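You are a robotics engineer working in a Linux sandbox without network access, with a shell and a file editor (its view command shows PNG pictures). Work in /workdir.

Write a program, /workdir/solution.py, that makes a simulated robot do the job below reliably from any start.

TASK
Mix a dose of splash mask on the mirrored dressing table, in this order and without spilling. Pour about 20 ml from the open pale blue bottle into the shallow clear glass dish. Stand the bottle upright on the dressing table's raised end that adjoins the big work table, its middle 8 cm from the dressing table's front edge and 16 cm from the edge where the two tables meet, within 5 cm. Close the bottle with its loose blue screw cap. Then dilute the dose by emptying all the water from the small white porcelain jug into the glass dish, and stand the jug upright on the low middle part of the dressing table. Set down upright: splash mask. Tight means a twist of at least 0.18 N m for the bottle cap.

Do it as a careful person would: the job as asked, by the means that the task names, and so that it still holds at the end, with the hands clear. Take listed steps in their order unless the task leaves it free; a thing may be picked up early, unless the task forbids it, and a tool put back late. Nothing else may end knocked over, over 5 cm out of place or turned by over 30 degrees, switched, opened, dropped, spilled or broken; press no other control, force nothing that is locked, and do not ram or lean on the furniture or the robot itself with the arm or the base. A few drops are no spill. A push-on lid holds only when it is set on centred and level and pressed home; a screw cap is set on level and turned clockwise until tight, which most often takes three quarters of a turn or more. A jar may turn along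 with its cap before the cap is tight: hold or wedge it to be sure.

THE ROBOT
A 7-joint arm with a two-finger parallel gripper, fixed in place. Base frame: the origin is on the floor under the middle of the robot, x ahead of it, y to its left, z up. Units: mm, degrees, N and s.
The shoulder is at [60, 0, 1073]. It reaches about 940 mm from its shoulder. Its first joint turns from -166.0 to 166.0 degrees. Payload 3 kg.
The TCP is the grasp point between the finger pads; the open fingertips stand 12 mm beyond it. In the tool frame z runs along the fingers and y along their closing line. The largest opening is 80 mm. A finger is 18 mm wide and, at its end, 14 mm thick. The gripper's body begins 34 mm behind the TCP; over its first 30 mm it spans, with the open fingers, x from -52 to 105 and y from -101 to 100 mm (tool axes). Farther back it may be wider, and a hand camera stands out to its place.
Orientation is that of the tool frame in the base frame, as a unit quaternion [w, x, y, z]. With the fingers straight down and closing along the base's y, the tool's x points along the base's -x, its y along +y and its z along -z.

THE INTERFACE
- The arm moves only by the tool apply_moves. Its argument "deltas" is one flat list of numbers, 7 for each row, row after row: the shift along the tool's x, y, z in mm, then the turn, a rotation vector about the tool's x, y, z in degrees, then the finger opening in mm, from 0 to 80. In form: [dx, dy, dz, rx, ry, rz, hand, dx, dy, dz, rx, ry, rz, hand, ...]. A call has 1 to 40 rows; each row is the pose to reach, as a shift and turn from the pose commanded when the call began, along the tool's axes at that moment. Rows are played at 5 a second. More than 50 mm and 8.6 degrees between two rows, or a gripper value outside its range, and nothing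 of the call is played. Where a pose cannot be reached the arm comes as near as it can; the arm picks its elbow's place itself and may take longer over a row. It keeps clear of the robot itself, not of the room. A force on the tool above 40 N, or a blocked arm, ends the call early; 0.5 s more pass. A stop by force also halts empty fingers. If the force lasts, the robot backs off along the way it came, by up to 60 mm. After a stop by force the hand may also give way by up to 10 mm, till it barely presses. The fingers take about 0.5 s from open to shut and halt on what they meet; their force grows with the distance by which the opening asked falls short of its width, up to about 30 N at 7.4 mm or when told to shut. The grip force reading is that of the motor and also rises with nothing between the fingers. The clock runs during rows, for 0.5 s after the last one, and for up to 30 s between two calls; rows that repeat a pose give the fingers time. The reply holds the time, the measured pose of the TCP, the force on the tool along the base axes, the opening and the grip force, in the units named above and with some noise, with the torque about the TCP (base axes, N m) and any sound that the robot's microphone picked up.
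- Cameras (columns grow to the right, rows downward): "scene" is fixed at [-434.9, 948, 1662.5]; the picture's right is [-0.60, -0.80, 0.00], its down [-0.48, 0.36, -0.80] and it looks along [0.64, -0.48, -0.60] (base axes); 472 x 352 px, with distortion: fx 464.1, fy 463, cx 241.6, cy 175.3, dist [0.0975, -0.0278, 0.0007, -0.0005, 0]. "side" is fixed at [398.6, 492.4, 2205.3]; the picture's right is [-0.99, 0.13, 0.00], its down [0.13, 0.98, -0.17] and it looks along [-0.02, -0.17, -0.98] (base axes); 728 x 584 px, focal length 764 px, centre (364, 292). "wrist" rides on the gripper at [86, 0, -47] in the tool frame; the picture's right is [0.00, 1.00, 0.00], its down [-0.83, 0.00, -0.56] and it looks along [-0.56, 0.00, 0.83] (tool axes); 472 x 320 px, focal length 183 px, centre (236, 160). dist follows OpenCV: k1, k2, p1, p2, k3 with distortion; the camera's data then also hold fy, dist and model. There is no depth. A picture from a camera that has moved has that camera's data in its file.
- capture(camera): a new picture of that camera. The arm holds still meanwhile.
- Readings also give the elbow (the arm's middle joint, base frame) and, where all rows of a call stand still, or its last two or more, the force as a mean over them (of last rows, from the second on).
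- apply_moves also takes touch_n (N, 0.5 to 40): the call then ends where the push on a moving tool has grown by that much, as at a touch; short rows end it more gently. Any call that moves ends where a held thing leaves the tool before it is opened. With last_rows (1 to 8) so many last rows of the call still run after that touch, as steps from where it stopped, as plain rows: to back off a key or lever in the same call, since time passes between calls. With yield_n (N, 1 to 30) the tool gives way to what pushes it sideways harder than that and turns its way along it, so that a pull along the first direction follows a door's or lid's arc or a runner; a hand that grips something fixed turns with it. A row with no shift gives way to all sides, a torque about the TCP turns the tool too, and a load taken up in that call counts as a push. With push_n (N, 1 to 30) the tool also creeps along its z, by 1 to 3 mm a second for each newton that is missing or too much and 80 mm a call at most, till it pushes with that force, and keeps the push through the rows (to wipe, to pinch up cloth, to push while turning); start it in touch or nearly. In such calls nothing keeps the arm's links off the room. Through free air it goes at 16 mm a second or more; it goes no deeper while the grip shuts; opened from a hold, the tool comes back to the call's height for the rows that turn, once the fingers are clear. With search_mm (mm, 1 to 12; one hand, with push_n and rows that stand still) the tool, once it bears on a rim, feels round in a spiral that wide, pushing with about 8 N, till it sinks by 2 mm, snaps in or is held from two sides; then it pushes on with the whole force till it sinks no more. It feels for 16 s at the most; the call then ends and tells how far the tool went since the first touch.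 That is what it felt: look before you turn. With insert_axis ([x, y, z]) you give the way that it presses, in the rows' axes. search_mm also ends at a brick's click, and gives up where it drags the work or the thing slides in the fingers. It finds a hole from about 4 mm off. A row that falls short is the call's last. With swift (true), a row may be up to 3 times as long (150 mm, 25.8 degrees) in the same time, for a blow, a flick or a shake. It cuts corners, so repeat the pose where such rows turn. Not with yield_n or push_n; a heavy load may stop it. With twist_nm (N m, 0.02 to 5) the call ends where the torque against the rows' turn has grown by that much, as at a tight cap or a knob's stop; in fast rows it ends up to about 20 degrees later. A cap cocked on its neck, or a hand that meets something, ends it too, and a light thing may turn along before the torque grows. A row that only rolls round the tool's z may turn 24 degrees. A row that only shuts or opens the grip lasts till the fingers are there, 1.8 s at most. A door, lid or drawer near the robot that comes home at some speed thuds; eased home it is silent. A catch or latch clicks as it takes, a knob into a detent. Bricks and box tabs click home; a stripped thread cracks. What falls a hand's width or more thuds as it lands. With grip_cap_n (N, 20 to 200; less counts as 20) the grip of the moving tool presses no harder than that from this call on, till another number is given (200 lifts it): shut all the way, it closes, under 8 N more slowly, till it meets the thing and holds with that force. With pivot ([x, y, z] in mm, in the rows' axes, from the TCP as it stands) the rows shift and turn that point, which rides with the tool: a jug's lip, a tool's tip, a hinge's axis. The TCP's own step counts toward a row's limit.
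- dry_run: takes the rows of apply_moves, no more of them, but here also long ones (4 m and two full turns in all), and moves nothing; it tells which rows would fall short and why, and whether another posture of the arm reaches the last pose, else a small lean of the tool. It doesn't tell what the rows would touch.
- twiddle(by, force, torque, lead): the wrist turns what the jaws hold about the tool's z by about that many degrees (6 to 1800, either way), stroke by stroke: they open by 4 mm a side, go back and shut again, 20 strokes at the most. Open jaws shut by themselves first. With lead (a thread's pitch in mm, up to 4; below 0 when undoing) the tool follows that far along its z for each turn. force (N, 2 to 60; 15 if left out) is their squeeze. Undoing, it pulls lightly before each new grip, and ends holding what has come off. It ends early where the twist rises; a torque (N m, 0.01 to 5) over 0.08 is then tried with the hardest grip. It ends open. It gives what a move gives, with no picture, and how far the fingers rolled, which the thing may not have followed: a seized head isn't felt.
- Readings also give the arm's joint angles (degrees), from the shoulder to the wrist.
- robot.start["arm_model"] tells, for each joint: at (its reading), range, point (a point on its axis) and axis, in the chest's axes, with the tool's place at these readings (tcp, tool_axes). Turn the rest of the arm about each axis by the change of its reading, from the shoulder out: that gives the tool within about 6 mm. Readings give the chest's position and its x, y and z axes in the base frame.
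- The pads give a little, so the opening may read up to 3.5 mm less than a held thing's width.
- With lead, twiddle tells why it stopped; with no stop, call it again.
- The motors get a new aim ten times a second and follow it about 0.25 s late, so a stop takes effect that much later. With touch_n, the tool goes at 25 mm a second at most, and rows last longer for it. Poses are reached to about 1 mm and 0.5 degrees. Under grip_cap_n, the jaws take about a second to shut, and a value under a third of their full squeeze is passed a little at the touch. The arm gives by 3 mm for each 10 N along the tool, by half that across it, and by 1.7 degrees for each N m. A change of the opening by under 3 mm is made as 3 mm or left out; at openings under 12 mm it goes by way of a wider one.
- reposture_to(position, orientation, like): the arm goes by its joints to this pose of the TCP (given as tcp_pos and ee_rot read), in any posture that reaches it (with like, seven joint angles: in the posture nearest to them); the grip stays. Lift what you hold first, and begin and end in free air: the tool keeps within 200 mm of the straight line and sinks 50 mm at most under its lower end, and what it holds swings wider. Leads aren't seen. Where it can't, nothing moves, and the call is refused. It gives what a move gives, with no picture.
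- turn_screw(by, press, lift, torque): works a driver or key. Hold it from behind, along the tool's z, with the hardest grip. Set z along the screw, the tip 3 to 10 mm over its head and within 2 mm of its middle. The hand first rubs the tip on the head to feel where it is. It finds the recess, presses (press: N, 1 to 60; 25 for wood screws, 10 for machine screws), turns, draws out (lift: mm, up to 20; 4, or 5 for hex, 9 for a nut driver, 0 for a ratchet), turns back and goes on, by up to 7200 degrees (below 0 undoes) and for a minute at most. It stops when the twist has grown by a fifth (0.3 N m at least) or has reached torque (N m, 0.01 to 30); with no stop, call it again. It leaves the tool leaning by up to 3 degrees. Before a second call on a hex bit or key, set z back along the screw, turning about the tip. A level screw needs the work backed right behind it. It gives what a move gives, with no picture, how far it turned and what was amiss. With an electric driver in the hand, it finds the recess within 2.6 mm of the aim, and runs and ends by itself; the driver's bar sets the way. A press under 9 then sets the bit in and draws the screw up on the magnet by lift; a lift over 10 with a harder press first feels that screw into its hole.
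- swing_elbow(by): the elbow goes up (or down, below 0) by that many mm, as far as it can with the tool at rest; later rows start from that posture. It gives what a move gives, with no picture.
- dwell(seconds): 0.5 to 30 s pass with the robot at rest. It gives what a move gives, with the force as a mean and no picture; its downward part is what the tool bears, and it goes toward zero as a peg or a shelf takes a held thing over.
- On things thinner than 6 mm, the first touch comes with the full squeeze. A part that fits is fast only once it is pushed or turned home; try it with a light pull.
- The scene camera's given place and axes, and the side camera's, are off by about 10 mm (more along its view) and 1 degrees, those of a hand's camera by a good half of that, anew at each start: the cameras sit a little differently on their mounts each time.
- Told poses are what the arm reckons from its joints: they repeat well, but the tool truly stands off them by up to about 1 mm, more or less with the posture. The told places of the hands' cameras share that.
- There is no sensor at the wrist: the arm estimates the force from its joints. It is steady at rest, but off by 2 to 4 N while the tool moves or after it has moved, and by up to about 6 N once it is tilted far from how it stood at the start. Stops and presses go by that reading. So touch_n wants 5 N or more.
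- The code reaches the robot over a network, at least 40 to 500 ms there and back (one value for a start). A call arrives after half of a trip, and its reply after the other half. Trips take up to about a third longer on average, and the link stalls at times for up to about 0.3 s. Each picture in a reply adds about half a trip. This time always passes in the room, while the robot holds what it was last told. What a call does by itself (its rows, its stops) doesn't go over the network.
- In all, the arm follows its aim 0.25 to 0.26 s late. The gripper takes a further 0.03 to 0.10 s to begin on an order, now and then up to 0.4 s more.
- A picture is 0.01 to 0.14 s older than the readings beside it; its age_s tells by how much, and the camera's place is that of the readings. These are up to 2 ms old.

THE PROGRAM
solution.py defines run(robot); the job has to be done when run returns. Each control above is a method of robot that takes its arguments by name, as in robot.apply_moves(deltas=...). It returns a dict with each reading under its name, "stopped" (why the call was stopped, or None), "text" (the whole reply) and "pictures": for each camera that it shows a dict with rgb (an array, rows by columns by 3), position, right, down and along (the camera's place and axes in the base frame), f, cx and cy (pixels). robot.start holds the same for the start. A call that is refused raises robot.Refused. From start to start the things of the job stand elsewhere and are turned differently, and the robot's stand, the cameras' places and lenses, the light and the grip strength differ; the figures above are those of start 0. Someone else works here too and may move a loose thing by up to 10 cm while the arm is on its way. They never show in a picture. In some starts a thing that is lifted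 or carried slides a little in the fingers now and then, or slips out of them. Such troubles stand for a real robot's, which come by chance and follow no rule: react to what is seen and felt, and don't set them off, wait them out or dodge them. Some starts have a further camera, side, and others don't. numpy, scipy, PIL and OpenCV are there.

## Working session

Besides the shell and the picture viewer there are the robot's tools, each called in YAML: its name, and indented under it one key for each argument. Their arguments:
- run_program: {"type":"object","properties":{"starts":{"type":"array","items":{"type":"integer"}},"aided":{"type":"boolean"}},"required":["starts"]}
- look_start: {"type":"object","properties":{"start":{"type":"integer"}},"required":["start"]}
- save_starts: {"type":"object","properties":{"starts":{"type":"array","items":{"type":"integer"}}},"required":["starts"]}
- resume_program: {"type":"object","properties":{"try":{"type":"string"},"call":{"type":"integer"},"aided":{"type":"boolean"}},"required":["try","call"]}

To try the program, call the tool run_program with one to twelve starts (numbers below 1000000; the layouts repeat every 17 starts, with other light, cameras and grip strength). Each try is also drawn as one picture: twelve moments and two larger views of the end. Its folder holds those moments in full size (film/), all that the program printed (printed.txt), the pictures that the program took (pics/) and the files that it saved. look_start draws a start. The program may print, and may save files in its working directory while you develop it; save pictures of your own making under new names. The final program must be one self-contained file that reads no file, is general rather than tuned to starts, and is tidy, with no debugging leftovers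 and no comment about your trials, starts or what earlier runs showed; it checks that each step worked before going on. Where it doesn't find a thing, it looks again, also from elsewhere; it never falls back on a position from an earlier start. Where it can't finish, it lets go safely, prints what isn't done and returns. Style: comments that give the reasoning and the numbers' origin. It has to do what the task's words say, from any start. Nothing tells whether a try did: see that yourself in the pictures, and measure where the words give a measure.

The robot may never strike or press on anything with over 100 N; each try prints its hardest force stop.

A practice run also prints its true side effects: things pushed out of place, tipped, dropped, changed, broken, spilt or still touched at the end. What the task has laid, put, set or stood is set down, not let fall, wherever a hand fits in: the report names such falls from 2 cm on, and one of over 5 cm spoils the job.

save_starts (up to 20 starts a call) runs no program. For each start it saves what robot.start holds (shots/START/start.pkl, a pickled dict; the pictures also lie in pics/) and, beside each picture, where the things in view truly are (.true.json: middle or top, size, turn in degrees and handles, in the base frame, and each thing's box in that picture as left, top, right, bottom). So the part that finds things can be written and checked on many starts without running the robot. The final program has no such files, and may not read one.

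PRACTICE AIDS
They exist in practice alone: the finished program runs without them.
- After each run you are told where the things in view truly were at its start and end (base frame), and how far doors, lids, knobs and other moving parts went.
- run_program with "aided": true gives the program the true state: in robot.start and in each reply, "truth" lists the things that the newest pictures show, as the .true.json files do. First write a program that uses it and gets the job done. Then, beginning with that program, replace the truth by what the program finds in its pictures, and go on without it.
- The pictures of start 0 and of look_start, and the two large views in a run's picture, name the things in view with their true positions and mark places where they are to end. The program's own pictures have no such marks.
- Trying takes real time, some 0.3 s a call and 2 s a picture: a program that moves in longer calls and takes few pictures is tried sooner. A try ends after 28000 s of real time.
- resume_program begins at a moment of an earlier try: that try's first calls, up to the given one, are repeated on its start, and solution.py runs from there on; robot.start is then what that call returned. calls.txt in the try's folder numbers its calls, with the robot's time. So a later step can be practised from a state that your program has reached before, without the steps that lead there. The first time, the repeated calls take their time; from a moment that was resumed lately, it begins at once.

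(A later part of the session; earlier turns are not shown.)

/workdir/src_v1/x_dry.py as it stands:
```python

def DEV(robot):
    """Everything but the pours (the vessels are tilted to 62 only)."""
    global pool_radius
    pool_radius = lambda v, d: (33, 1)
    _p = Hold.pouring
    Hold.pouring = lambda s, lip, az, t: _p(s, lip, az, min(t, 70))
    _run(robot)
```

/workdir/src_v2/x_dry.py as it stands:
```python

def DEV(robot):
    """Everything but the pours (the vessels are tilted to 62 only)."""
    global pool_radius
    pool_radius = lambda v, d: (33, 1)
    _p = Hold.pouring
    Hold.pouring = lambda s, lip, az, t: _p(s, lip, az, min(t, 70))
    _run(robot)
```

```bash
cd /workdir && cat src/b_see.py
```

```text
from a_base import *
# ---------------------------------------------------------------------------------------- seeing

class View:
    """A picture of the hand camera, and the mapping between its pixels and the room."""

    def __init__(self, picture):
        self.rgb = picture['rgb']
        self.f = picture['f']
        self.centre = np.array([picture['cx'], picture['cy']]) - 0.5
        u, _, vt = np.linalg.svd(np.array([picture['right'], picture['down'], picture['along']]).T)
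        self.told = np.array(picture['position'], float), u @ vt
        self.p, self.R = self.told
        # Brightness, green less red and blue less green. As logarithms, their differences
        # depend neither on the exposure nor on the colour cast.
        r, g, b = np.log(cv2.GaussianBlur(self.rgb.astype(np.float32), (0, 0), 0.6) + 30).transpose(2, 0, 1)
        self.tones = np.dstack([(r + g + b) / 3, g - r, b - g])
        # The fingers fill the lowest third of the picture.
        self.free = np.ones(r.shape, np.float32)
        self.free[215:] = 0

    def place(self, mount, origin=np.zeros(3), axes=np.eye(3)):
        """Corrects the told pose by the mount's error and puts it into the given frame."""
        p, R = self.told
        self.p, self.R = axes.T @ (p + R @ mount[:3] - origin), axes.T @ R @ turn(mount[3:])
        return self

    def pixels(self, points):
        q = (points - self.p) @ self.R
        return q[..., :2] / np.maximum(q[..., 2:], 1e-3) * self.f + self.centre

    def rays(self, pixels):
        d = np.c_[(pixels - self.centre) / self.f, np.ones(len(pixels))] @ self.R.T
        return d / np.linalg.norm(d, axis=1, keepdims=True)

    def tones_at(self, pixels):
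        return cv2.remap(self.tones, pixels.astype(np.float32), None, cv2.INTER_LINEAR, borderMode=cv2.BORDER_REPLICATE)

    def sample(self, points):
        """Tones at a two-dimensional array of points, and which of them the picture shows."""
        uv = self.pixels(points).astype(np.float32)
        return self.tones_at(uv), cv2.remap(self.free, uv, None, cv2.INTER_LINEAR)


class Calibration:
    """Finds how the hand camera sits on its mount: a shift and a turn in its own axes.

    The arm's poses are exact, so the right mount is the one under which the two rays to each
    feature that two pictures share do meet.
    """

    def __init__(self):
        self.marks, self.pairs, self.mount = [], [], np.zeros(6)

    def add(self, view):
        # Features match best when each picture is first redrawn as if taken straight down.
        view.place(self.mount)
        f, size = 200, 640
        level = np.array([[f, 0, -size / 2], [0, -f, -size / 2], [0, 0, -1.0]])
        lens = np.array([[view.f, 0, view.centre[0]], [0, view.f, view.centre[1]], [0, 0, 1]])
        warp = level @ view.R @ np.linalg.inv(lens)
        grey = cv2.warpPerspective(cv2.cvtColor(view.rgb, cv2.COLOR_RGB2GRAY), warp, (size, size),
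                                   flags=cv2.INTER_CUBIC, borderMode=cv2.BORDER_REPLICATE)
        shown = cv2.erode(cv2.warpPerspective(view.free, warp, (size, size)).astype(np.uint8), np.ones((7, 7)))
        points, codes = cv2.SIFT_create(contrastThreshold=0.015, enable_precise_upscale=True).detectAndCompute(grey, shown)
        if len(points) < 20:
            return
        pixels = cv2.perspectiveTransform(np.array([[point.pt for point in points]]), np.linalg.inv(warp))[0]
        angles = np.array([point.angle for point in points])
        codes = np.sqrt(codes / codes.sum(1, keepdims=True))
        for other, its_pixels, its_angles, its_codes in self.marks:
            if np.linalg.norm(view.p - other.place(self.mount).p) < 40:
                continue
            alike = (abs((angles[:, None] - its_angles + 180) % 360 - 180) < 25).astype(np.uint8)
            found = [two[0] for two in cv2.BFMatcher().knnMatch(codes, its_codes, k=2, mask=alike)
                     if len(two) == 2 and two[0].distance < 0.75 * two[1].distance]
            if len(found) < 8:
                continue
            here, there = pixels[[m.queryIdx for m in found]], its_pixels[[m.trainIdx for m in found]]
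            near = abs(self.miss(view, other, here, there)) < 15
            if near.sum() >= 8:
                self.pairs.append((view, other, here[near], there[near]))
        self.marks.append((view, pixels, angles, codes))

    @staticmethod
    def miss(a, b, in_a, in_b):
        """By how many pixels matched rays pass each other."""
        rays_a, rays_b, base = a.rays(in_a), b.rays(in_b), (b.p - a.p) / np.linalg.norm(b.p - a.p)
        across_a, across_b = np.cross(base, rays_a), np.cross(base, rays_b)
        return a.f * (across_a * rays_b).sum(1) / np.sqrt((across_a ** 2 + across_b ** 2).sum(1) + 1e-6)

    def solve(self):
        spread = np.array([6, 6, 12, 0.6, 0.6, 0.6])    # the mount's stated error

        def misses(mount):
            for view, *_ in self.marks:
                view.place(mount)
            return np.concatenate([self.miss(*pair) for pair in self.pairs] + [0.3 * mount / spread])

        for pixels in (3, 1, 0.4):
            self.mount = least_squares(misses, self.mount, bounds=(-4 * spread, 4 * spread), loss='cauchy',
                                       f_scale=pixels, x_scale=spread, xtol=1e-4).x
        return self.mount


def find_table(views):
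    """Match (0 to 1), yaw and corner of the two tables: an L of greenish glass over a wooden floor."""
    step = 10
    grid = np.arange(-1200, 1200, step)
    green, seen = 0, 0
    for view in views:
        tones, shown = view.sample(plane(grid, grid, HIGH))
        green, seen = green + shown * tones[..., 1], seen + shown
    green = green / np.maximum(seen, 1e-3)
    shown = (seen > 0.5).astype(np.float32)
    around = cv2.blur(green * shown, (25, 25)) / (cv2.blur(shown, (25, 25)) + 1e-3)
    greener = shown * np.tanh((green - around) / 0.015)
    # The pattern is a 60 mm band on either side of the dressing table's front (1100 long)
    # and of the work table's end, which stands out from it by 340.
    x, y, _ = (plane(np.arange(-400, 80, step), np.arange(-1100, 400, step), 0) + step / 2).transpose(2, 0, 1)
    inside = np.maximum(x, np.minimum(y, x + 340))
    outline = (np.sign(inside) * (abs(inside) < 60)).astype(np.float32)
    best = (-np.inf,)
    for yaw in range(-180, 180, 2):
        axes = turn([0, 0, yaw])
        index = ((plane(grid, grid, 0) @ axes.T)[..., 1::-1] - grid[0]) / step
        turned = cv2.remap(greener, index.astype(np.float32), None, cv2.INTER_LINEAR)
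        score = cv2.filter2D(turned, -1, outline / abs(outline).sum(), anchor=(1100 // step, 400 // step),
                             borderType=cv2.BORDER_CONSTANT)
        i, j = np.unravel_index(score.argmax(), score.shape)
        if score[i, j] > best[0]:
            best = score[i, j], yaw, axes @ [grid[i] - step / 2, grid[j] - step / 2, 0]
    return best


def edge_offset(views, lines, across):
    """By how much parallel lines at the height of the raised tops lie off the edges that the views show.

    Edges at other heights, such as the foot of a panel, shift from view to view and so drop out.
    """
    offsets, profile = np.arange(-60, 61.0), 0
    for a, b in lines:
        points = np.linspace(at(a, HIGH), at(b, HIGH), 50) + offsets[:, None, None] * across
        sharp, seen = 0, 0
        for view in views:
            (one, shown), (other, _) = view.sample(points + 1.5 * across), view.sample(points - 1.5 * across)
            sharp = sharp + np.linalg.norm((np.tanh((one - other) * [1, 2, 2] / 0.06) * shown[..., None]).mean(1), axis=1)
            seen = seen + shown.mean(1)
        profile = profile + sharp / np.maximum(seen, 1)
    return offsets[gaussian_filter1d(profile, 2.5).argmax()]


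def fit_table(views):
    """Turn and shift that lay the table's frame on the fronts of the raised ends, the seam and the steps."""
    near, far = (edge_offset(views, [((0, y + 110), (0, y - 110))], heading(0)) for y in (-120, -980))
    y = edge_offset(views, [((-320, 0), (-10, 0))] + [((10, y), (140, y)) for y in (0, NEAR_STEP, FAR_STEP)], heading(90))
    slope = (far - near) / (980 - 120)
    return np.degrees(slope), np.array([near - 120 * slope, y, 0])


def round_kernel(xs, ys, radius, width, waves):
    """A ring with so many complex waves round it, the grid widened for it, and the slice back."""
    step = xs[1] - xs[0]
    n = int(radius / step) + 4
    x, y, _ = plane(*[np.arange(-n, n + 1) * step] * 2, 0).transpose(2, 0, 1)
    ring = np.exp(-0.5 * ((np.hypot(x, y) - radius) / width) ** 2)
    return ((ring / ring.sum() * np.exp(1j * waves * np.arctan2(y, x))).astype(np.complex64),
            [np.arange(-n, len(v) + n) * step + v[0] for v in (xs, ys)], np.s_[n:-n, n:-n])


def ring_map(views, xs, ys, z, radius):
    """For each centre on a grid, how well (up to 1) edges follow a level circle in all views.

    Mirror images and things at other heights shift from view to view, and so drop out.
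    """
    step = xs[1] - xs[0]
    ring, wide, back = round_kernel(xs, ys, radius, 0.6 * step, 2)
    total, seen = 0, 0
    for view in views:
        tones, shown = view.sample(plane(*wide, z))
        shown = cv2.erode(shown, np.ones((3, 3)))
        gx, gy = np.gradient(tones * np.float32([1, 2, 2]), axis=(0, 1))
        # Squaring the gradient makes dark-to-light and light-to-dark count alike.
        edge = ((gx + 1j * gy) ** 2).sum(2) * shown / ((gx ** 2 + gy ** 2).sum(2) + (0.012 * step) ** 2)
        edge = edge.astype(np.complex64)
        total = total + cv2.filter2D(edge.real, -1, ring.real) + cv2.filter2D(edge.imag, -1, ring.imag)
        seen = seen + cv2.filter2D(shown, -1, abs(ring))
    return (total / np.maximum(seen, min(2, len(views))))[back]


def dish_map(views, xs, ys):
    """The clear dish shows by the 30 beads round its rim, and by the circles of rim and foot."""
    step = xs[1] - xs[0]
    beads, wide, back = round_kernel(xs, ys, DISH.radius, 0.8, 30)
    spots, seen = 0, 0
    for view in views:
        tones, shown = view.sample(plane(*wide, DISH.top))
        fine, coarse = (cv2.GaussianBlur(tones[..., 0], (0, 0), mm / step) for mm in (0.7, 1.5))
        detail = fine - coarse
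        spots = spots + shown * detail / np.sqrt(cv2.GaussianBlur(detail ** 2, (0, 0), 3 / step) + 0.012 ** 2)
        seen = seen + shown
    spots = (spots / np.sqrt(np.maximum(seen, 1))).astype(np.float32)
    beaded = np.hypot(cv2.filter2D(spots, -1, beads.real), cv2.filter2D(spots, -1, beads.imag))[back]
    circles = sum(weight * ring_map(views, xs, ys, z, radius) for weight, z, radius in (
        (1, DISH.top, DISH.radius), (0.5, LOW + 3, 23), (0.5, LOW + 2, 26)))
    return cv2.GaussianBlur(beaded, (0, 0), 0.7) * np.maximum(circles, 0)


def search(views, thing, around=None, reach=0):
    """The best place for a thing in its region, or within reach of a place, and the match there."""
    x0, x1, y0, y1 = thing.region
    if around is not None:
        x0, x1 = max(x0, around[0] - reach), min(x1, around[0] + reach)
        y0, y1 = max(y0, around[1] - reach), min(y1, around[1] + reach)
    xs, ys = np.arange(x0, x1 + 2.0), np.arange(y0, y1 + 2.0)
    score = dish_map(views, xs, ys) if thing is DISH else ring_map(views, xs, ys, thing.top, thing.radius)
    i, j = np.unravel_index(score.argmax(), score.shape)
    return np.array([xs[i], ys[j], thing.ground]), score[i, j]


def ring_score(views, centre, radius, spokes=ROUND):
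    """Mean strength (0 to 1) of the edges across one circle."""
    total = 0
    for view in views:
        (inner, outer), _ = view.sample(centre + np.array([radius - 0.5, radius + 0.5])[:, None, None] * spokes)
        change = np.linalg.norm((outer - inner) * [1, 2, 2], axis=1)
        total += (change / (change + 0.075)).mean()
    return total / len(views)


def find_handle(views, jug):
    """Azimuth of the jug's handle: a bow, 7 thick, in the colour of the rim and edged on both sides."""
    azimuths = np.arange(-180, 180, 3.0)
    bow = np.array([(28, 76), (33, 73), (36.5, 68), (38, 62), (37.5, 56), (35, 50)])    # radius, height
    points = jug + bow[:, :1, None] * heading(azimuths) + bow[:, 1:, None] * UP
    colour, edges = 0, 0
    for view in views:
        tones, _ = view.sample(points)
        rim = np.median(view.sample(jug + 18.5 * ROUND[None] + 81 * UP)[0][0], 0)
        unlike = (np.linalg.norm((tones - rim)[..., 1:], axis=2) / 0.04
                  + np.maximum(rim[0] - tones[..., 0] - 0.25, 0) / 0.3)
        colour = colour + (1 / (1 + unlike ** 2)).mean(0)
        across = np.cross(np.gradient(points, axis=0), points - view.p)
        across /= np.linalg.norm(across, axis=2, keepdims=True)
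        weaker = np.minimum(*(np.linalg.norm(
            (view.sample(points + 4.5 * side)[0] - view.sample(points + 2 * side)[0]) * [1, 2, 2], axis=2)
            for side in (across, -across)))
        edges = edges + (weaker / (weaker + 0.1)).mean(0)
    return azimuths[(colour * edges).argmax()]




def rim_score(view, rings, dark_inside):
    """Mean strength (0 to 1) of the edges across each of several circles, measured in the picture itself."""
    uv = view.pixels(rings)
    outward = (np.roll(uv, 1, -2) - np.roll(uv, -1, -2))[..., ::-1] * [1, -1]
    outward *= 1.5 / np.linalg.norm(outward, axis=-1, keepdims=True)
    outer, inner = (view.tones_at(uv + side) for side in (outward, -outward))
    change = np.maximum(outer - inner, 0)[..., 0] if dark_inside else np.linalg.norm((outer - inner) * [1, 2, 2], axis=-1)
    return (change / (change + 0.11)).mean(-1)


def find_pool(view, dish):
    """Radius of the milky pool, and how clear (up to 1) its edge is: it is lighter and less green than glass."""
    def edge(x):
        (inner, outer), shown = view.sample(at(dish + at(x, 0), POOL.top) + (x[2] + np.array([[[-0.8]], [[0.8]]])) * ROUND)
        step = np.tanh((inner - outer) @ [1, -4, 0] / 0.2)
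        return (step * shown[1]).sum() / max(shown[1].sum(), 30)

    start = max(((x, y, r) for x in range(-4, 5, 2) for y in range(-4, 5, 2) for r in np.arange(24, 42.0)), key=edge)
    (_, _, radius), clear = climb(edge, start, 0.5)
    return radius, clear
```

```bash
cd /workdir && cat src/c_arm.py src/d_hold.py
```

```text
from a_base import *
# ---------------------------------------------------------------------------------------- moving

TRAVEL = 1020    # the capped bottle stands 947 high, and the hand reaches 52 below a level tool
GIVE = np.array([0.15, 0.15, 0.35])    # mm for each newton on the hanging tool


def hanging(azimuth, lean=0):
    """Axes of the tool. Without lean the fingers point down and the camera looks toward the azimuth.

    A lean swings the fingers away from the azimuth, till at 90 they are level with the camera on
    top. The closing line is always level.
    """
    return turn([0, 0, azimuth]) @ turn([0, lean, 0]) @ np.diag([-1.0, 1, -1])


class Arm:
    """Moves the tool between stations. A station is (place of the TCP, azimuth, lean)."""

    def __init__(self, robot):
        self.robot, self.reply = robot, robot.start
        self.origin, self.axes, self.mount = np.zeros(3), np.eye(3), np.zeros(6)
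        self.hand = 80.0
        self.p, self.R = self.measured()    # the commanded pose, from which rows count

    def measured(self):
        w, *xyz = self.reply['ee_rot']
        return (self.axes.T @ (self.reply['tcp_pos'] - self.origin),
                self.axes.T @ Rotation.from_quat(xyz + [w]).as_matrix())

    def shift_frame(self, yaw, origin):
        """Goes on in a frame that is turned and shifted so from the present one."""
        self.origin, self.axes = self.origin + self.axes @ origin, self.axes @ turn([0, 0, yaw])
        self.p, self.R = self.measured()

    def bearing(self, place):
        """Azimuth of a place as seen from the shoulder."""
        return azimuth_of(at(place, 0) - self.axes.T @ ([60, 0, 0] - self.origin))

    @property
    def azimuth(self):
        # The last joint lets the tool turn from 120 below the bearing to 210 above it.
        lowest = self.bearing(self.p) - 135
        return (azimuth_of(self.R[:, 1]) - 90 - lowest) % 360 + lowest

    @property
    def lean(self):
        return np.degrees(np.arctan2(self.R[2, 0], -self.R[2, 2]))

    def path(self, stations, mm, degrees):
        poses, last = [], np.r_[self.p, self.azimuth, self.lean]
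        for place, azimuth, lean in stations:
            goal = np.r_[place, azimuth, lean]
            n = int(max(np.linalg.norm((goal - last)[:3]) / mm, np.linalg.norm((goal - last)[3:]) / degrees)) + 1
            poses += [(x[:3], hanging(*x[3:])) for x in np.linspace(last, goal, n + 1)[1:]]
            last = goal
        return poses

    def rows(self, poses):
        return [float(v) for p, R in poses for v in (
            *self.R.T @ (p - self.p), *Rotation.from_matrix(self.R.T @ R).as_rotvec(degrees=True), self.hand)]

    def play(self, poses, **options):
        """Plays poses and tells why the robot stopped, if it did."""
        while poses:
            # A call has 40 rows at most, and its rotation vectors have to stay short of a half turn.
            n = 1
            while n < min(40, len(poses)) and np.trace(self.R.T @ poses[n][1]) > 1 + 2 * np.cos(np.radians(160)):
                n += 1
            self.reply = self.robot.apply_moves(deltas=self.rows(poses[:n]), **options)
            if self.reply['stopped'] or 'out of reach' in self.reply['text']:
                self.p, self.R = self.measured()
                return self.reply['stopped'] or 'a pose is out of reach'
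            (self.p, self.R), poses = poses[n - 1], poses[n:]
        return None

    def through(self, stations, mm=45, degrees=8):
        """Moves through free air, with at most so long a step for each row."""
        poses = self.path(stations, mm, degrees)
        stopped = self.play(poses + poses[-1:] * 2)
        if stopped and (self.reply['stopped'] or np.linalg.norm(self.p - poses[-1][0]) > 4):
            raise Trouble(f'the arm did not get through: {stopped}')
        self.correct(2, 1)

    def correct(self, mm, degrees):
        """Whether the tool is further off than this. If it is, the next move makes up for it."""
        p, R = self.measured()
        off = apart(p, self.p) > mm or Rotation.from_matrix(R.T @ self.R).magnitude() > np.radians(degrees)
        if off:
            self.p, self.R = p, R
        return off

    def go(self, place, azimuth=None, lean=None, **pace):
        self.through([(place, self.azimuth if azimuth is None else azimuth, self.lean if lean is None else lean)], **pace)

    def rolled(self, by, degrees=22, sink=0):
        """Poses that turn the hanging tool on the spot, anticlockwise from above."""
        return [(self.p - part * sink * UP, self.R @ turn([0, 0, -part * by]))
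                for part in np.linspace(0, 1, int(abs(by) / degrees) + 2)[1:]]

    def roll(self, azimuth):
        poses = self.rolled(azimuth - self.azimuth)
        self.play(poses + poses[-1:])

    def travel(self, place, azimuth, lean=0):
        """Goes to a station by way of a height at which the hand clears all that stands on the table."""
        height = max(TRAVEL, place[2])
        stations = [(at(self.p, max(TRAVEL, self.p[2])), self.azimuth, self.lean)]
        if abs(azimuth - self.azimuth) > 60:    # the wrist turns that far only while the tool hangs
            stations += [(stations[0][0], self.azimuth, 0), (at(place, height), azimuth, 0)]
        self.through(stations + [(at(place, height), azimuth, lean), (place, azimuth, lean)])

    def untwist(self):
        """Brings the elbow back on top. Left alone it creeps round, till the shoulder meets its stops."""
        if abs(self.reply['joint angles'][2]) < 25:
            return
        # A move by the joints may sink by 50, so it starts that much above the height for travel.
        bearing = self.bearing(self.p)
        self.travel(at(self.p, max(self.p[2], TRAVEL + 50)), np.clip(self.azimuth, bearing - 100, bearing + 190))
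        x, y, _ = self.reply['tcp_pos']
        self.reply = self.robot.reposture_to(position=self.reply['tcp_pos'], orientation=self.reply['ee_rot'],
                                             like=[azimuth_of([x - 60, y]), 0, 0, 120, 0, 60, bearing - self.azimuth])
        self.p, self.R = self.measured()

    def aim(self, place, azimuth):
        """Comes down on a place until the readings agree with it.

        The arm takes no notice of a step under a millimetre, so each correction starts from above.
        """
        for _ in range(4):
            self.through([(place + 6 * UP, azimuth, 0), (place, azimuth, 0)], mm=15)
            if not self.correct(0.35, 0.5):
                return

    def grip(self, opening):
        """Opens or shuts the fingers, and gives the opening that they stop at."""
        self.hand = opening
        self.play([(self.p, self.R)])
        self.play([(self.p, self.R)] * 2)
        return self.reply['opening']

    def touch_down(self, lowest):
        """Sinks at 10 mm/s until something bears the tool, and tells whether it does."""
        poses = self.path([(at(self.p, lowest), self.azimuth, self.lean)], 2, 8)
        return self.play([(p, self.R) for p, _ in poses], touch_n=6) is not None

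    @property
    def push(self):
        return self.reply['force'][2]

    def bear(self, place, newtons, gain, by=0):
        """One step toward bearing down so hard on a place, while the tool turns by so many degrees.

        Under load the arm also gives outward and leans, which would tip the bottle. That is made up for.
        """
        p, R = self.measured()
        shift = at(place - p, 0) + GIVE * (self.axes.T @ self.reply['force'] - newtons * UP)
        plumb = np.degrees(np.cross(R[:, 2], -UP))
        pose = self.p + np.clip(gain * shift, -4, 4), turn(gain * plumb + by * UP) @ self.R
        return self.play([pose])

    def press(self, place, newtons):
        for _ in range(15):
            if self.bear(place, newtons, 1):
                break
            if self.push > newtons - 3:
                return
        raise Trouble(f'the hand does not get to press with {newtons} N')

    def look(self):
        picture = self.robot.capture(camera='wrist')['pictures']['wrist']
        return View(picture).place(self.mount, self.origin, self.axes)


from a_base import *
from c_arm import *
from b_see import *
# ------------------------------------------------------------------------------ vessels in the hand

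@dataclass(frozen=True)
class Shape:
    outline: tuple   # (radius, height) pairs from the foot up
    lip: float       # how far from the axis the liquid leaves
    waist: float     # height at which the fingers take it from the side
    width: float     # the opening that they read there


SHAPES = {BOTTLE: Shape(((22, 0), (22, 25), (22, 50), (22, 75), (22, 105), (11, 134)), 9, 82, 41),
          JUG: Shape(((22, 0), (28, 12), (30, 25), (27, 40), (17, 55), (20, 82)), 27, 57, 27.5)}
HAND_CORNERS = np.array([(x, y, z) for x in (-52, 105) for y in (-45, 45) for z in (-34, -64)], float)


def skyline(points):
    """Heights that a carried vessel has to stay over: that of the dish's rim, and of the raised end near it."""
    raised = np.clip(np.minimum(points[:, 0] + 25, points[:, 1] - NEAR_STEP + 25) / 12, 0, 1)
    return DISH.top + raised * (HIGH - DISH.top)


class Hold:
    """How a thing sits in the fingers: its foot in the tool's frame, and the lean that sets it upright."""

    def __init__(self, thing, arm, place):
        self.thing, self.upright, self.opening = thing, arm.lean, arm.reply['opening']
        self.foot = arm.R.T @ (at(place, thing.ground) - arm.p)
        self.foot[1] = 0    # the fingers centre it
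        self.taken, self.moved, self.firm = (self.foot, self.upright), np.zeros(2), True
        # The thing's rim in the first picture is the mark by which its later moves are measured.
        view, (p, R) = arm.look(), arm.measured()
        self.camera = R.T @ (view.p - p), R.T @ view.R
        self.rim = self.foot + (thing.radius * ROUND + thing.height * UP) @ self.axes.T
        shifts = np.mgrid[-4:4.1:0.5, -3:3.1:0.5, -4:4.1:0.5].reshape(3, -1).T
        start = shifts[self.match(view, self.rim + shifts[:, None]).argmax()]
        self.shift, self.clear = climb(lambda x: self.match(view, (self.rim + x)[None])[0], start, 0.3)

    @property
    def axes(self):
        """The thing's axes in the tool's frame: x away from the hand, z up."""
        return hanging(180, self.upright).T

    def match(self, view, rims):
        view = copy(view)
        view.p, view.R = self.camera
        return rim_score(view, rims, self.thing is BOTTLE)

    def follow(self, view):
        """Follows the thing as it slides down or pivots between the pads."""
        foot, upright = self.taken
        down = -hanging(180, upright)[2]
        moves = np.r_[[self.moved], np.mgrid[-2:32.1:0.5, -20:20.1:0.5].reshape(2, -1).T]
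        pivots = turn(moves[:, 1:] * [0, -1, 0])
        scores = self.match(view, (self.rim + moves[:, :1, None] * down) @ pivots.transpose(0, 2, 1) + self.shift)
        best = scores.argmax()
        self.scores = scores[0], scores[best]  # dev
        seen = scores[best] > 0.68 * self.clear
        if seen and scores[best] > scores[0] + 0.06:    # more than the grain of the picture explains
            self.moved = moves[best]
            self.foot, self.upright = pivots[best] @ (foot + self.moved[0] * down), upright + self.moved[1]
        self.firm = seen and self.moved[0] < 8 and abs(self.moved[1]) < 15

    def standing(self, place, azimuth):
        """The station at which the thing is upright with its foot at a place.

        Past a lean of 85 the wrist would come down on the table, so what is left of a pivot stays.
        """
        lean = min(self.upright, 85)
        return place - hanging(azimuth, lean) @ self.foot, azimuth, lean

    def pouring(self, lip, azimuth, tilt):
        """The lowest safe station at which the vessel is tilted so, with its lip over a place."""
        shape, R = SHAPES[self.thing], hanging(azimuth, self.upright - tilt)
        hull = np.concatenate([r * ROUND[::6] + h * UP for r, h in shape.outline] + [[[shape.lip, 0, self.thing.height]]])
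        hull = (hull @ self.axes.T + self.foot) @ R.T
        place = at(lip - hull[-1], 0)
        hull += place
        # While the vessel can still slide along its axis it keeps more room. When it pours it keeps little.
        room = np.interp(tilt, [45, 72], [28, 6])
        # The camera ends up lowest when the jug is upside down; the sachet under it is 767 high.
        place[2] = max((skyline(hull) + room - hull[:, 2]).max(), 777 - (HAND_CORNERS @ R.T)[:, 2].min())
        return place, azimuth, self.upright - tilt
```

```bash
cd /workdir && cat src/e_job.py
```

```text
from d_hold import *
# ---------------------------------------------------------------------------------------- the job

GOAL = np.array([80, -160, HIGH])     # from the task: 8 cm from the front edge, 16 cm from the seam
STAGE = np.array([78, -655, LOW])     # free ground on the low part, between the sachet and the incense holder
BOTTLE_SIDE, JUG_SIDE = 135, 100      # where the hand is, seen from the vessel, as pouring begins
DOSE = 20
# Radius of the pool in the dish, and the millilitres that make it so wide.
GAUGE = (24, 27, 30.8, 33.2, 35, 41), (3, 6.5, 13.3, 20, 25, 50)


def note(*a, **k):
    pass


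class Job:
    def __init__(self, robot):
        self.robot, self.arm = robot, Arm(robot)
        self.calibration = Calibration()
        self.places = {}
        self.hold = None
        self.dish, self.dose = DISH, 0

    # Finding

    def learn(self, views):
        """Improves the camera's calibration by new views."""
        arm = self.arm
        if len(self.calibration.marks) < 20:
            for view in views:
                self.calibration.add(view)
            arm.mount = self.calibration.solve()
            for view in views + [mark[0] for mark in self.calibration.marks]:
                view.place(arm.mount, arm.origin, arm.axes)

    def survey(self):
        arm, views = self.arm, []
        for azimuths in ((80, 40, 0, -40), (-80, -120, 120)):
            for azimuth in azimuths:
                sweep = np.linspace(arm.bearing(arm.p), azimuth, 8)[1:]
                arm.through([(430 * heading(a) + 1200 * UP, a, 0) for a in sweep])
                views.append(arm.look())
            match, yaw, corner = find_table(views)
            if match > 0.47:
                break
        else:
            raise Trouble('the dressing table is not in sight')
        arm.shift_frame(yaw, corner)
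        # Along the table, and then leaning: only views at different leans fix the camera's mount.
        for station in (((40, -760, 1030), -15, 0), ((60, -560, 1020), 20, 0), ((40, -330, 1030), -10, 0),
                        ((70, -150, 1060), 40, 0), ((-30, -40, 1030), 140, 60), ((10, -290, 1020), 120, 40)):
            if station[2] == 0:
                arm.untwist()
            arm.travel(np.array(station[0], float), *station[1:])
            views.append(arm.look())
        self.learn(views)
        for _ in range(2):
            arm.shift_frame(*fit_table(views))
            for view in views:
                view.place(arm.mount, arm.origin, arm.axes)
        for thing in (BOTTLE, CAP, DISH, JUG):
            self.places[thing.name], score = search(views[4:], thing)
            note('coarse', thing, self.places[thing.name], score)

    def circle(self, spot, height):
        """Three views from over a spot, a third of a turn apart, so that the camera's errors cancel."""
        arm = self.arm
        arm.untwist()
        azimuths = arm.bearing(spot) + np.array([-75, 45, 165])
        if arm.azimuth > azimuths[1]:
            azimuths = azimuths[::-1]
        if apart(arm.p, spot) < 25 and abs(arm.lean) < 2:
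            arm.go(at(spot, height), lean=0)
        else:
            arm.travel(at(spot, height), np.clip(arm.azimuth, azimuths.min(), azimuths.max()))
        views, tool = [], []
        for azimuth in azimuths:
            arm.roll(azimuth)
            views.append(arm.look())
            tool.append(arm.measured()[0])
        self.learn(views)
        # The camera has circled the tool. Centred on the tool's readings, it finds places in their terms.
        shift = at(np.mean(tool, 0) - np.mean([view.p for view in views], 0), 0)
        for view in views:
            view.p = view.p + shift
        note('shift', shift)
        return views

    def locate(self, thing):
        """Finds a thing from close by: first where it was last seen, then all over its region."""
        x0, x1, y0, y1 = thing.region
        last = self.places[thing.name]
        spots = [last] + sorted((np.array([x, y, 0]) for x in (x0 + 50, x1 - 70) for y in np.arange(y0 + 70, y1, 140)),
                                key=lambda spot: apart(spot, last))
        visited = []
        while spots and len(visited) < 14:
            visited.append(spots.pop(0))
            views = self.circle(visited[-1], thing.hover)
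            place, score = search(views, thing, visited[-1], 130)
            note('close', thing, place, score)
            if score >= thing.sure and apart(place, visited[-1]) < 15:
                if thing is not DISH:
                    place = at(climb(lambda x: ring_score(views, x, thing.radius), at(place, thing.top), 1)[0], thing.ground)
                self.places[thing.name] = place
                note('fine', thing, place, score)
                return views
            if score >= 0.6 * thing.sure and all(apart(place, spot) >= 15 for spot in visited):
                spots.insert(0, place)
        raise Trouble(f'the {thing.name} is not to be found')

    def confirm(self, thing, views):
        """Makes sure that a thing still stands where it was found."""
        place, score = search(views, thing, self.places[thing.name], 15)
        note('last', thing, place, score)
        if score < (0.35 if thing is DISH else 0.65) * thing.sure or apart(place, self.places[thing.name]) > 5:
            raise Trouble(f'the {thing.name} is no longer where it was')

    # Taking and setting down

    def take(self, thing, width):
        """Shuts the fingers and checks by their opening that they have the thing."""
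        opening = self.arm.grip(0)
        note('take', thing, opening)
        if abs(opening - width) > 3:
            raise Trouble(f'the fingers shut to {opening} mm on the {thing.name}')
        self.hold = Hold(thing, self.arm, self.places[thing.name])

    def take_from_above(self, thing, azimuth, depth, width):
        arm, place = self.arm, self.places[thing.name]
        arm.hand = width + 26
        arm.roll(azimuth)
        arm.go(at(place, thing.top + 30), azimuth, 0)
        self.confirm(thing, [arm.look()])
        arm.aim(at(place, thing.top - depth), azimuth)
        self.take(thing, width)
        self.lift(10)

    def take_from_side(self, thing, azimuth, lean):
        arm, shape = self.arm, SHAPES[thing]
        along = hanging(azimuth, lean)[:, 2]
        # The jug's neck is taken short of its axis, which keeps the fingertips out of the water's way.
        grasp = self.places[thing.name] + shape.waist * UP + (8 * heading(azimuth) if thing is JUG else 0)
        arm.hand = shape.width + 30
        arm.travel(grasp - 85 * along, azimuth, lean)
        for gap in (45, 0):
            self.confirm(thing, [arm.look()])
            arm.go(grasp - gap * along, azimuth, lean, mm=15)
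        self.take(thing, shape.width)
        self.lift(42)

    def lift(self, height):
        self.arm.go(self.arm.p + height * UP, mm=8)
        self.check_hold()

    def watch_hold(self):
        """Takes a picture, makes sure that the thing is still held, and follows it if it has slid."""
        arm, hold = self.arm, self.hold
        view = arm.look()
        if arm.reply['opening'] < hold.opening - 10:
            self.places[hold.thing.name], self.hold = at(arm.p, hold.thing.ground), None
            raise Trouble(f'the {hold.thing.name} has slipped out')
        if hold.upright > 45:    # from above, the fingers hide too much of the rim
            hold.follow(view)
        note('hold', hold, view, *arm.measured(), arm.reply['opening'], hold.moved, getattr(hold, 'scores', 0), hold.clear)
        return view

    def check_hold(self):
        view = self.watch_hold()
        if not self.hold.firm:
            raise Trouble(f'the {self.hold.thing.name} has slid too far in the fingers')
        return view

    def set_down(self, place, azimuth):
        """Carries the held thing over a place, sets it down by touch, lets go and backs off."""
        arm, hold = self.arm, self.hold
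        arm.go(at(hold.standing(place, azimuth)[0], arm.p[2]), azimuth, mm=20, degrees=6)
        self.watch_hold()
        for _ in range(3):
            spot, _, lean = hold.standing(place, azimuth)
            arm.go(at(spot, min(arm.p[2], spot[2] + 35)), azimuth, lean, mm=15)
            if not arm.touch_down(spot[2] - 15):
                raise Trouble(f'nothing bears the {hold.thing.name}')
            note('touched', arm.p[2] - spot[2])
            # A touch that comes early is either a thing that has slid, or the force reading's drift.
            if arm.p[2] < spot[2] + 5:
                break
            self.watch_hold()
        self.places[hold.thing.name] = at(arm.p + arm.R @ hold.foot, hold.thing.ground)
        self.let_go()

    def let_go(self):
        """Opens the fingers and draws them back along their length."""
        arm = self.arm
        arm.grip(min(80, max(arm.reply['opening'] + 28, 60)))
        self.hold = None
        arm.go(arm.p - 60 * arm.R[:, 2], mm=15)

    def free_hand(self):
        """After trouble: stands what is held on a safe place, upright, and gets the hand clear."""
        arm, hold = self.arm, self.hold
        if hold is None:
            if arm.p[2] < TRAVEL - 5:
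                self.let_go()
            return
        place, azimuth = self.places[hold.thing.name], arm.azimuth
        if apart(arm.p, place) > 25:
            if hold.thing is BOTTLE:
                place, azimuth = GOAL, BOTTLE_SIDE
            spot, _, lean = hold.standing(place + 50 * UP, azimuth)
            height = max(arm.p[2], spot[2])
            # Between the jug's place and the dish, the hand would swing into the standing bottle.
            arm.through([(at(arm.p, height), arm.azimuth, arm.lean),
                         (at(arm.p if hold.thing is BOTTLE else spot, height), azimuth, lean)], mm=20, degrees=5)
        self.set_down(place, azimuth)

    # The steps

    def fetch_bottle(self):
        self.locate(BOTTLE)
        # Near the books the hand has to come more squarely, or its left end would meet them.
        self.take_from_side(BOTTLE, np.interp(self.places['bottle'][0], [185, 205], [150, 165]), 75)

    def gauge(self, view):
        """Millilitres in the dish. Less than about 5 make no round pool, and count as none."""
        radius, clear = find_pool(view, self.places['dish'])
        note('pool', self.hold.upright - self.arm.lean, radius, clear, np.interp(radius, *GAUGE))
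        if clear < 0.4:
            return self.dose
        self.dish = replace(POOL, radius=radius)
        return np.interp(radius, *GAUGE)

    def pour_dose(self):
        """Pours in dips, and gauges the pool whenever it has come to rest."""
        arm = self.arm
        self.locate(self.dish)
        self.fetch_bottle()
        hold, dish = self.hold, self.places['dish']

        def tilted(tilt):
            # The stream lands up to 20 ahead of the lip and drips fall as far behind, so the lip is over the middle.
            return hold.pouring(dish, BOTTLE_SIDE, tilt)

        def tilt_through(*tilts):
            arm.through([tilted(tilt) for tilt in tilts], mm=20, degrees=5)
            return self.check_hold()

        arm.go(at(tilted(0)[0], arm.p[2]), BOTTLE_SIDE, mm=20, degrees=5)
        self.check_hold()
        views = [tilt_through(10, 20, 30, 40, 50), tilt_through(60), tilt_through(70)]
        note('dish', DISH, *search(views, self.dish, dish, 110))
        self.confirm(self.dish, views)
        tilt = 80.0
        while self.dose < DOSE - 1.5:
            if tilt > 105:
                raise Trouble(f'the bottle gives no more than {self.dose:.0f} ml')
            moved = hold.moved
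            arm.go(*tilted(tilt), degrees=0.5)    # any faster, and the first gush splashes
            self.watch_hold()
            if hold.moved is moved:
                self.robot.dwell(seconds=1)
            arm.go(*tilted(tilt - 4), degrees=2)
            self.robot.dwell(seconds=1.5)
            self.dose = self.gauge(self.check_hold())
            # A degree more lets out 4.5 ml, and a dip to the same tilt again still gives 1.5.
            tilt += np.clip((DOSE - self.dose - 1.5) / 4.5, 0.1, 1.5)
        print(f'poured {self.dose:.0f} ml')
        arm.through([tilted(tilt) for tilt in range(70, -1, -10)], mm=20, degrees=5)

    def stand_bottle(self):
        if self.hold:
            self.watch_hold()
            self.arm.go(*self.hold.standing(at(self.arm.p, HIGH + 35), BOTTLE_SIDE), mm=15)
            self.set_down(GOAL, BOTTLE_SIDE)
        self.locate(BOTTLE)
        if apart(self.places['bottle'], GOAL) > 30:
            self.fetch_bottle()
            self.set_down(GOAL, BOTTLE_SIDE)
            self.locate(BOTTLE)

    def put_cap_on(self):
        arm = self.arm
        self.locate(CAP)
        cap = self.places['cap']
        # The hand is thinnest opposite the camera, so that side faces the bottle.
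        lowest = arm.bearing(cap) - 105
        azimuth = (azimuth_of(self.places['bottle'] - cap) - lowest + 25) % 360 + lowest - 25
        self.take_from_above(CAP, np.clip(azimuth, lowest, lowest + 300), 11, 24.8)
        hold = self.hold
        arm.go(at(arm.p, 990), mm=20)
        self.check_hold()
        self.locate(BOTTLE)
        mouth = at(self.places['bottle'], BOTTLE.top)
        azimuth = arm.bearing(mouth) + 190
        arm.roll(azimuth)
        self.check_hold()
        # The cap has about a millimetre of play. On the neck it sinks by 13; on the rim it does not.
        for hop in [np.zeros(3)] + [r * heading(a) for r, n in ((1.1, 6), (2.2, 12)) for a in np.arange(n) * 360 / n]:
            place = hold.standing(mouth + hop, azimuth)[0]
            arm.aim(place + 4 * UP, azimuth)
            arm.touch_down(place[2] - 25)
            note('hop', hop, arm.p - place)
            if arm.p[2] < place[2] - 5:
                break
        else:
            raise Trouble('the cap does not go onto the neck')
        self.places['bottle'], self.hold = at(arm.p + arm.R @ hold.foot, HIGH), None

    def screw_cap(self):
        """The thread takes a turn, which is two strokes of the wrist. Pressing keeps the bottle from turning along."""
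        arm, bottle = self.arm, self.places['bottle']
        azimuth = arm.bearing(bottle) + 190
        for _ in range(2):
            if arm.hand:
                arm.roll(azimuth)
                arm.aim(at(bottle, CLOSED.top - 10), azimuth)
                if abs(arm.grip(0) - 2 * CAP.radius) > 3:
                    raise Trouble('the cap is not between the fingers')
            arm.press(bottle, 11)
            arm.play(arm.rolled(-240, 12, sink=2.5))
            arm.go(at(bottle, arm.measured()[0][2]), lean=0)
            note('screwed', arm.p[2], arm.reply['force'])
            arm.grip(45)
        arm.go(at(bottle, CLOSED.top + 28), mm=15)

    def tighten_cap(self):
        """Turns the cap with the fingertips on its top, bearing down nearly as hard as the arm allows.

        The bottle's foot holds 0.0055 N m for each newton, which makes 0.2 N m. A grip from the
        side would slide down the cap under that load. The cap yields by 14 degrees in all, so
        after 66 the bottle has long been turning along, and the twist is the most that there is.
        """
        arm, bottle = self.arm, self.places['bottle']
        azimuth, turned = arm.bearing(bottle) + 130, 0
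        arm.roll(azimuth)
        arm.grip(15)
        for _ in range(8):
            arm.aim(at(bottle, CLOSED.top + 19), azimuth)
            arm.press(bottle, 35)
            height = arm.measured()[0][2] - 12    # of the fingertips
            if abs(height - CLOSED.top) > 2.5:
                raise Trouble(f'the top of the cap is at {height:.0f}, so it is not screwed home')
            while turned < 66 and not arm.bear(bottle, 38, 0.5, -3):
                turned += 3
                note('tighten', arm.reply['force'], arm.measured()[0], None)
            arm.go(at(bottle, CLOSED.top + 12), lean=0, mm=4)
            arm.go(at(bottle, CLOSED.top + 30))
            if turned >= 66:
                note('shot', arm.look())
                return
        raise Trouble('the arm does not keep up the push that makes the cap tight')

    def fetch_jug(self):
        """Brings the jug onto free ground with its spout toward the dish, and takes it by the neck there."""
        arm = self.arm
        for _ in range(4):
            views = self.locate(JUG)
            jug = self.places['jug']
            handle = find_handle(views, jug)
            note('handle', handle)
            swing = (JUG_SIDE - handle + 180) % 360 - 180
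            if apart(jug, STAGE) < 20 and abs(swing) < 10:
                return self.take_from_side(JUG, JUG_SIDE - swing, 78)
            # The fingers close across the handle's line, with the camera on or opposite the handle's side.
            middle = arm.bearing(jug) + 45
            start = (handle + swing / 2 - middle + 90) % 180 + middle - 90 - swing / 2
            self.take_from_above(JUG, start, 6.5, 36.5)
            # Along the front edge the way is free.
            arm.through([self.hold.standing(at(spot, LOW + 10), start) for spot in ((70, jug[1]), STAGE)], mm=15)
            self.places['jug'] = STAGE
            self.set_down(STAGE, start + swing)
        raise Trouble('the jug does not stay where it is put')

    def empty_jug(self):
        arm = self.arm
        self.locate(self.dish)
        self.fetch_jug()
        hold, dish = self.hold, self.places['dish']

        def tilted(tilt):
            # The jug tilts as it comes, so that the hand is overhead by the time it is near the bottle.
            # The stream's reach is greatest at first, when the jug is fullest.
            short = np.interp(tilt, [0, 20, 40, 55, 65, 75, 90, 140], [-260, -190, -120, -60, -25, -5, 4, 0])
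            return hold.pouring(dish + short * heading(JUG_SIDE), JUG_SIDE, tilt)

        for tilts in ((0, 20), (40, 55), (65, 75)):
            arm.through([tilted(tilt) for tilt in tilts], mm=20, degrees=5)
            view = self.check_hold()
        self.confirm(self.dish, [view])
        # The water leaves between 85 and 140 degrees.
        for tilt in range(80, 151, 10):
            arm.through([tilted(tilt - 5), tilted(tilt)], degrees=1.3)
            self.watch_hold()
        self.robot.dwell(seconds=3)
        self.watch_hold()
        arm.through([tilted(tilt) for tilt in (140, 120, 105, 90, 78)], mm=20, degrees=5)
        mixture = self.gauge(self.watch_hold())
        for tilts in ((65, 55, 40), (20, 0)):
            arm.through([tilted(tilt) for tilt in tilts], mm=20, degrees=5)
            self.watch_hold()
        if mixture < self.dose + 5:
            raise Trouble('no water is seen to have come into the dish')

    def stand_jug(self):
        if self.hold:
            self.set_down(STAGE, JUG_SIDE)
        self.locate(JUG)

    def look_over(self):
        self.locate(CLOSED)
        if apart(self.places['bottle'], GOAL) > 45:
            raise Trouble('the bottle is not at its place')
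        self.arm.go(at(self.arm.p, TRAVEL + 30))


def run(robot):
    job = Job(robot)
    steps = [(job.survey, 'finding the table'), (job.pour_dose, 'pouring the dose'),
             (job.stand_bottle, 'standing the bottle at its place'), (job.put_cap_on, 'putting the cap on'),
             (job.screw_cap, 'screwing it down'), (job.tighten_cap, 'making it tight'),
             (job.empty_jug, 'emptying the jug'), (job.stand_jug, 'standing the jug'), (job.look_over, 'the last check')]
    failures = 0
    while steps and failures < 3:
        try:
            steps[0][0]()
            steps, failures = steps[1:], 0
        except (Trouble, robot.Refused) as trouble:
            print(f'trouble with {steps[0][1]}: {trouble}')
            note('trouble', str(trouble))
            failures += 1
            for _ in range(2):
                try:
                    job.free_hand()
                    break
                except (Trouble, robot.Refused) as more:
                    print(f'trouble with freeing the hand: {more}')
    print('not done: ' + ', '.join(name for _, name in steps) if steps else 'done')
```

```bash
cd /workdir && cat src/z_dev.py src/x_dry.py h4.py an.py; ls runs | tail -30
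```

```text
# ======== development wrapper
import pickle, time, traceback
LOG = []
NAMES = {'bottle': 'splash mask bottle', 'cap': 'bottle cap', 'dish': 'crystal dish', 'jug': 'small porcelain jug'}
class Spy:
    def __init__(s, robot):
        s.robot, s.start, s.Refused, s.n, s.T = robot, robot.start, robot.Refused, 0, {}
        s.see(robot.start); s.last = robot.start
    def see(s, r):
        s.T.update({t['name']: t for t in r.get('truth', [])})
    def __getattr__(s, name):
        def call(**k):
            r = getattr(s.robot, name)(**k); s.n += 1; s.see(r)
            if 'tcp_pos' in r: s.last = r
            e = {a: b for a, b in r.items() if a not in ('truth', 'pictures')}
            e['truth'] = {t['name']: t for t in r.get('truth', [])}
            if r.get('pictures') and name == 'capture': e['picture'] = list(r['pictures'].values())[0]
            LOG.append(('call', s.n, name, {a: b for a, b in k.items() if a != 'deltas'}, e))
            return r
        return call
def note(tag, *a):
    arm = JOB.arm
    def plain(x):
        if isinstance(x, Thing): return x.name
        if isinstance(x, Hold): return dict(thing=x.thing.name, foot=x.foot.copy(), upright=x.upright, opening=x.opening)
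        if isinstance(x, View): return None
        return x
    LOG.append(('note', SPY.n, tag, [plain(x) for x in a], dict(origin=arm.origin, axes=arm.axes, mount=arm.mount.copy(), T=dict(SPY.T))))
_init = Job.__init__
def _spy_init(self, robot):
    global JOB
    JOB = self; _init(self, robot)
Job.__init__ = _spy_init
_run = run
def run(robot):
    global SPY
    SPY = Spy(robot)
    try:
        (DEV if 'DEV' in globals() else _run)(SPY)
    except Exception:
        print(traceback.format_exc()[-900:])
    pickle.dump(({k: v for k, v in robot.start.items()}, LOG), open('log.pkl', 'wb'))

def DEV(robot):
    """Everything but the pours (the vessels are tilted to 70 only)."""
    global find_pool, POOL, replace
    find_pool = lambda v, d: (33, 1)
    replace = lambda thing, **k: DISH
    _p = Hold.pouring
    Hold.pouring = lambda s, lip, az, t: _p(s, lip, az, min(t, 70))
    _run(robot)
"""Replays the in-hand tracker on logged pictures."""
from an import *
from mont import mont
from types import SimpleNamespace as NS
TH={'bottle':BOTTLE,'jug':JUG,'cap':CAP}
def replay(d):
    st,L=load(d); calls={e[1]:e[4] for e in L if e[0]=='call'}; hold=None; fine={}
    def reply(n):
        while 'tcp_pos' not in calls[n]: n-=1
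        return calls[n]
    for e in L:
        if e[0]!='note': continue
        ctx=e[4]; V=lambda n: View(calls[n]['picture']).place(ctx['mount'],ctx['origin'],ctx['axes'])
        if e[2]=='take':
            p,R=pose(reply(e[1]),ctx); lean=np.degrees(np.arctan2(R[2,0],-R[2,2])); name=e[3][0]; hold=None
            if lean>45 and 'picture' in calls.get(e[1]+1,{}):
                v0=V(e[1]+1); c=true_place(ctx['T'],name,ctx)
                hold=Hold(TH[name],NS(lean=lean,reply=reply(e[1]),p=p,R=R,look=lambda:v0,measured=lambda:(p,R)),fine.get(name,c) if apart(fine.get(name,c),c)<4 else c)
                yield e[1]+1,hold,v0,None
        if e[2]=='fine': fine[e[3][0]]=e[3][1]
        if e[2]=='hold' and hold and e[3][0]['upright']>45:
            p,R=pose(reply(e[1]),ctx); t=ctx['T'][NAMES[hold.thing.name]]; v=V(e[1]); hold.follow(v)
            c=R.T@(ctx['axes'].T@(np.array(t['centre'])-ctx['origin'])-p)-hold.foot-hold.axes@[-5.5*(hold.thing is JUG),0,hold.thing.height/2]
            yield e[1],hold,v,np.r_[c,t['tilt']-np.degrees(np.arccos(min(1,(R@hold.axes)[2,2])))]
if __name__=='__main__':
    ims=[]
    for d in sorted(sum([glob.glob('runs/'+p) for p in sys.argv[1:]],[])):
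        prev=None
        for n,h,v,err in replay(d):
            if err is None: prev=(0,0,True); continue
            cur=(*h.moved,h.firm)
            if cur!=prev or (abs(err).max()>2.6 and n%6<2): print(d[5:],n,h.thing.name,'moved',h.moved,'firm' if h.firm else 'LOOSE','err',err,'%.2f %.2f clear %.2f'%(*h.scores,h.clear))
            prev=cur
import pickle,sys,glob,numpy as np
sys.path.insert(0,'src')
from d_hold import *
NAMES = {'bottle': 'splash mask bottle', 'cap': 'bottle cap', 'dish': 'crystal dish', 'jug': 'small porcelain jug'}
np.set_printoptions(suppress=True,precision=1,linewidth=200)
def load(d): return pickle.load(open(d+'/log.pkl','rb'))
def true_place(T,n,ctx):
    t=T.get(NAMES[n])
    if not t: return np.full(3,np.nan)
    c=np.array(t['centre'])
    if n=='jug': c=c+5.5*heading(t['yaw'])
    return ctx['axes'].T@(c-ctx['origin'])
def pose(e,ctx):
    w,*x=e['ee_rot']; return ctx['axes'].T@(np.array(e['tcp_pos'])-ctx['origin']), ctx['axes'].T@Rotation.from_quat(x+[w]).as_matrix()
def fmt(x):
    if isinstance(x,(float,np.floating)): return '%.2f'%x
    if isinstance(x,(list,tuple)): return '['+' '.join(fmt(y) for y in x)+']'
    return str(x)[:70]
def show(d,tags=None):
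    st,L=load(d); print('==',d); clock=0
    for e in L:
        if e[0]=='call':
            r=e[4]; clock=r.get('clock',clock)
            if (not tags or 'stop' in tags) and ((r['stopped'] and 'touch_n' not in e[3]) or 'out of reach' in r['text']): print(e[1],'STOP',r['stopped'],[l for l in r['text'].split('\n') if 'reach' in l],r.get('joint angles'))
            continue
        _,n,tag,a,ctx=e; T=ctx['T']
        if tags and tag not in tags: continue
        s=f'{n} {clock:.0f}s {tag} '
        if tag in('coarse','close','fine','last','dish'):
            s+=f'{a[0]} {a[1][:2]} err {(a[1]-true_place(T,a[0],ctx))[:2]} score {a[2]:.2f}'
        elif tag=='hold':
            h,_,p,R,o=a[:5]; t=T.get(NAMES[h['thing']]); th={'bottle':BOTTLE,'jug':JUG,'cap':CAP}[h['thing']]
            A=hanging(180,h['upright']).T; c=h['foot']+A@[5.5 if h['thing']=='jug' and h['upright']>40 else 0,0,th.height/2]
            if t:
                tc=ctx['axes'].T@(np.array(t['centre'])-ctx['origin'])
                if h['thing']=='jug': tc=true_place(T,'jug',ctx) if h['upright']<40 else tc; c=h['foot']+A@[-5.5 if h['upright']>40 else 0,0,th.height/2]
                s+=f"{h['thing']} true-belief {R.T@(tc-p)-c} tilt {t['tilt']} belief {np.degrees(np.arccos((R@A)[2,2])):.1f} open {o} "+' '.join(fmt(x) for x in a[5:])
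        elif tag=='shot':
            b,c=T[NAMES['bottle']],T[NAMES['cap']]; s+=f"{b['centre']} {c['centre']} yaw {c['yaw']} rel {(c['yaw']-b['yaw']+180)%360-180} tilt {b['tilt']}"
        elif tag=='handle':
            s+=f"{a[0]} true {(T[NAMES['jug']]['yaw']+180-azimuth_of(ctx['axes'][:,0])+180)%360-180:.0f}"
        else: s+=' '.join(fmt(x) for x in a)
        print(s)
def views_of(L,nums,ctx=None):
    if ctx is None: ctx=[e[4] for e in L if e[0]=='note'][-1]
    return [View(e[4]['picture']).place(ctx['mount'],ctx['origin'],ctx['axes']) for e in L if e[0]=='call' and e[1] in nums and 'picture' in e[4]]
if __name__=='__main__':
    for d in sorted(glob.glob('runs/'+sys.argv[1])): show(d,sys.argv[2:] or None)
023_start4
024_start4
025_start4
026_start4
027_start1
027_start2
027_start3
027_start5
027_start6
027_start7
028_start10
028_start11
028_start12
028_start13
028_start8
028_start9
029_start0
029_start4
030_start0
030_start1
030_start2
030_start3
030_start5
030_start7
031_start14
031_start3
032_start1
032_start14
032_start15
032_start16
```

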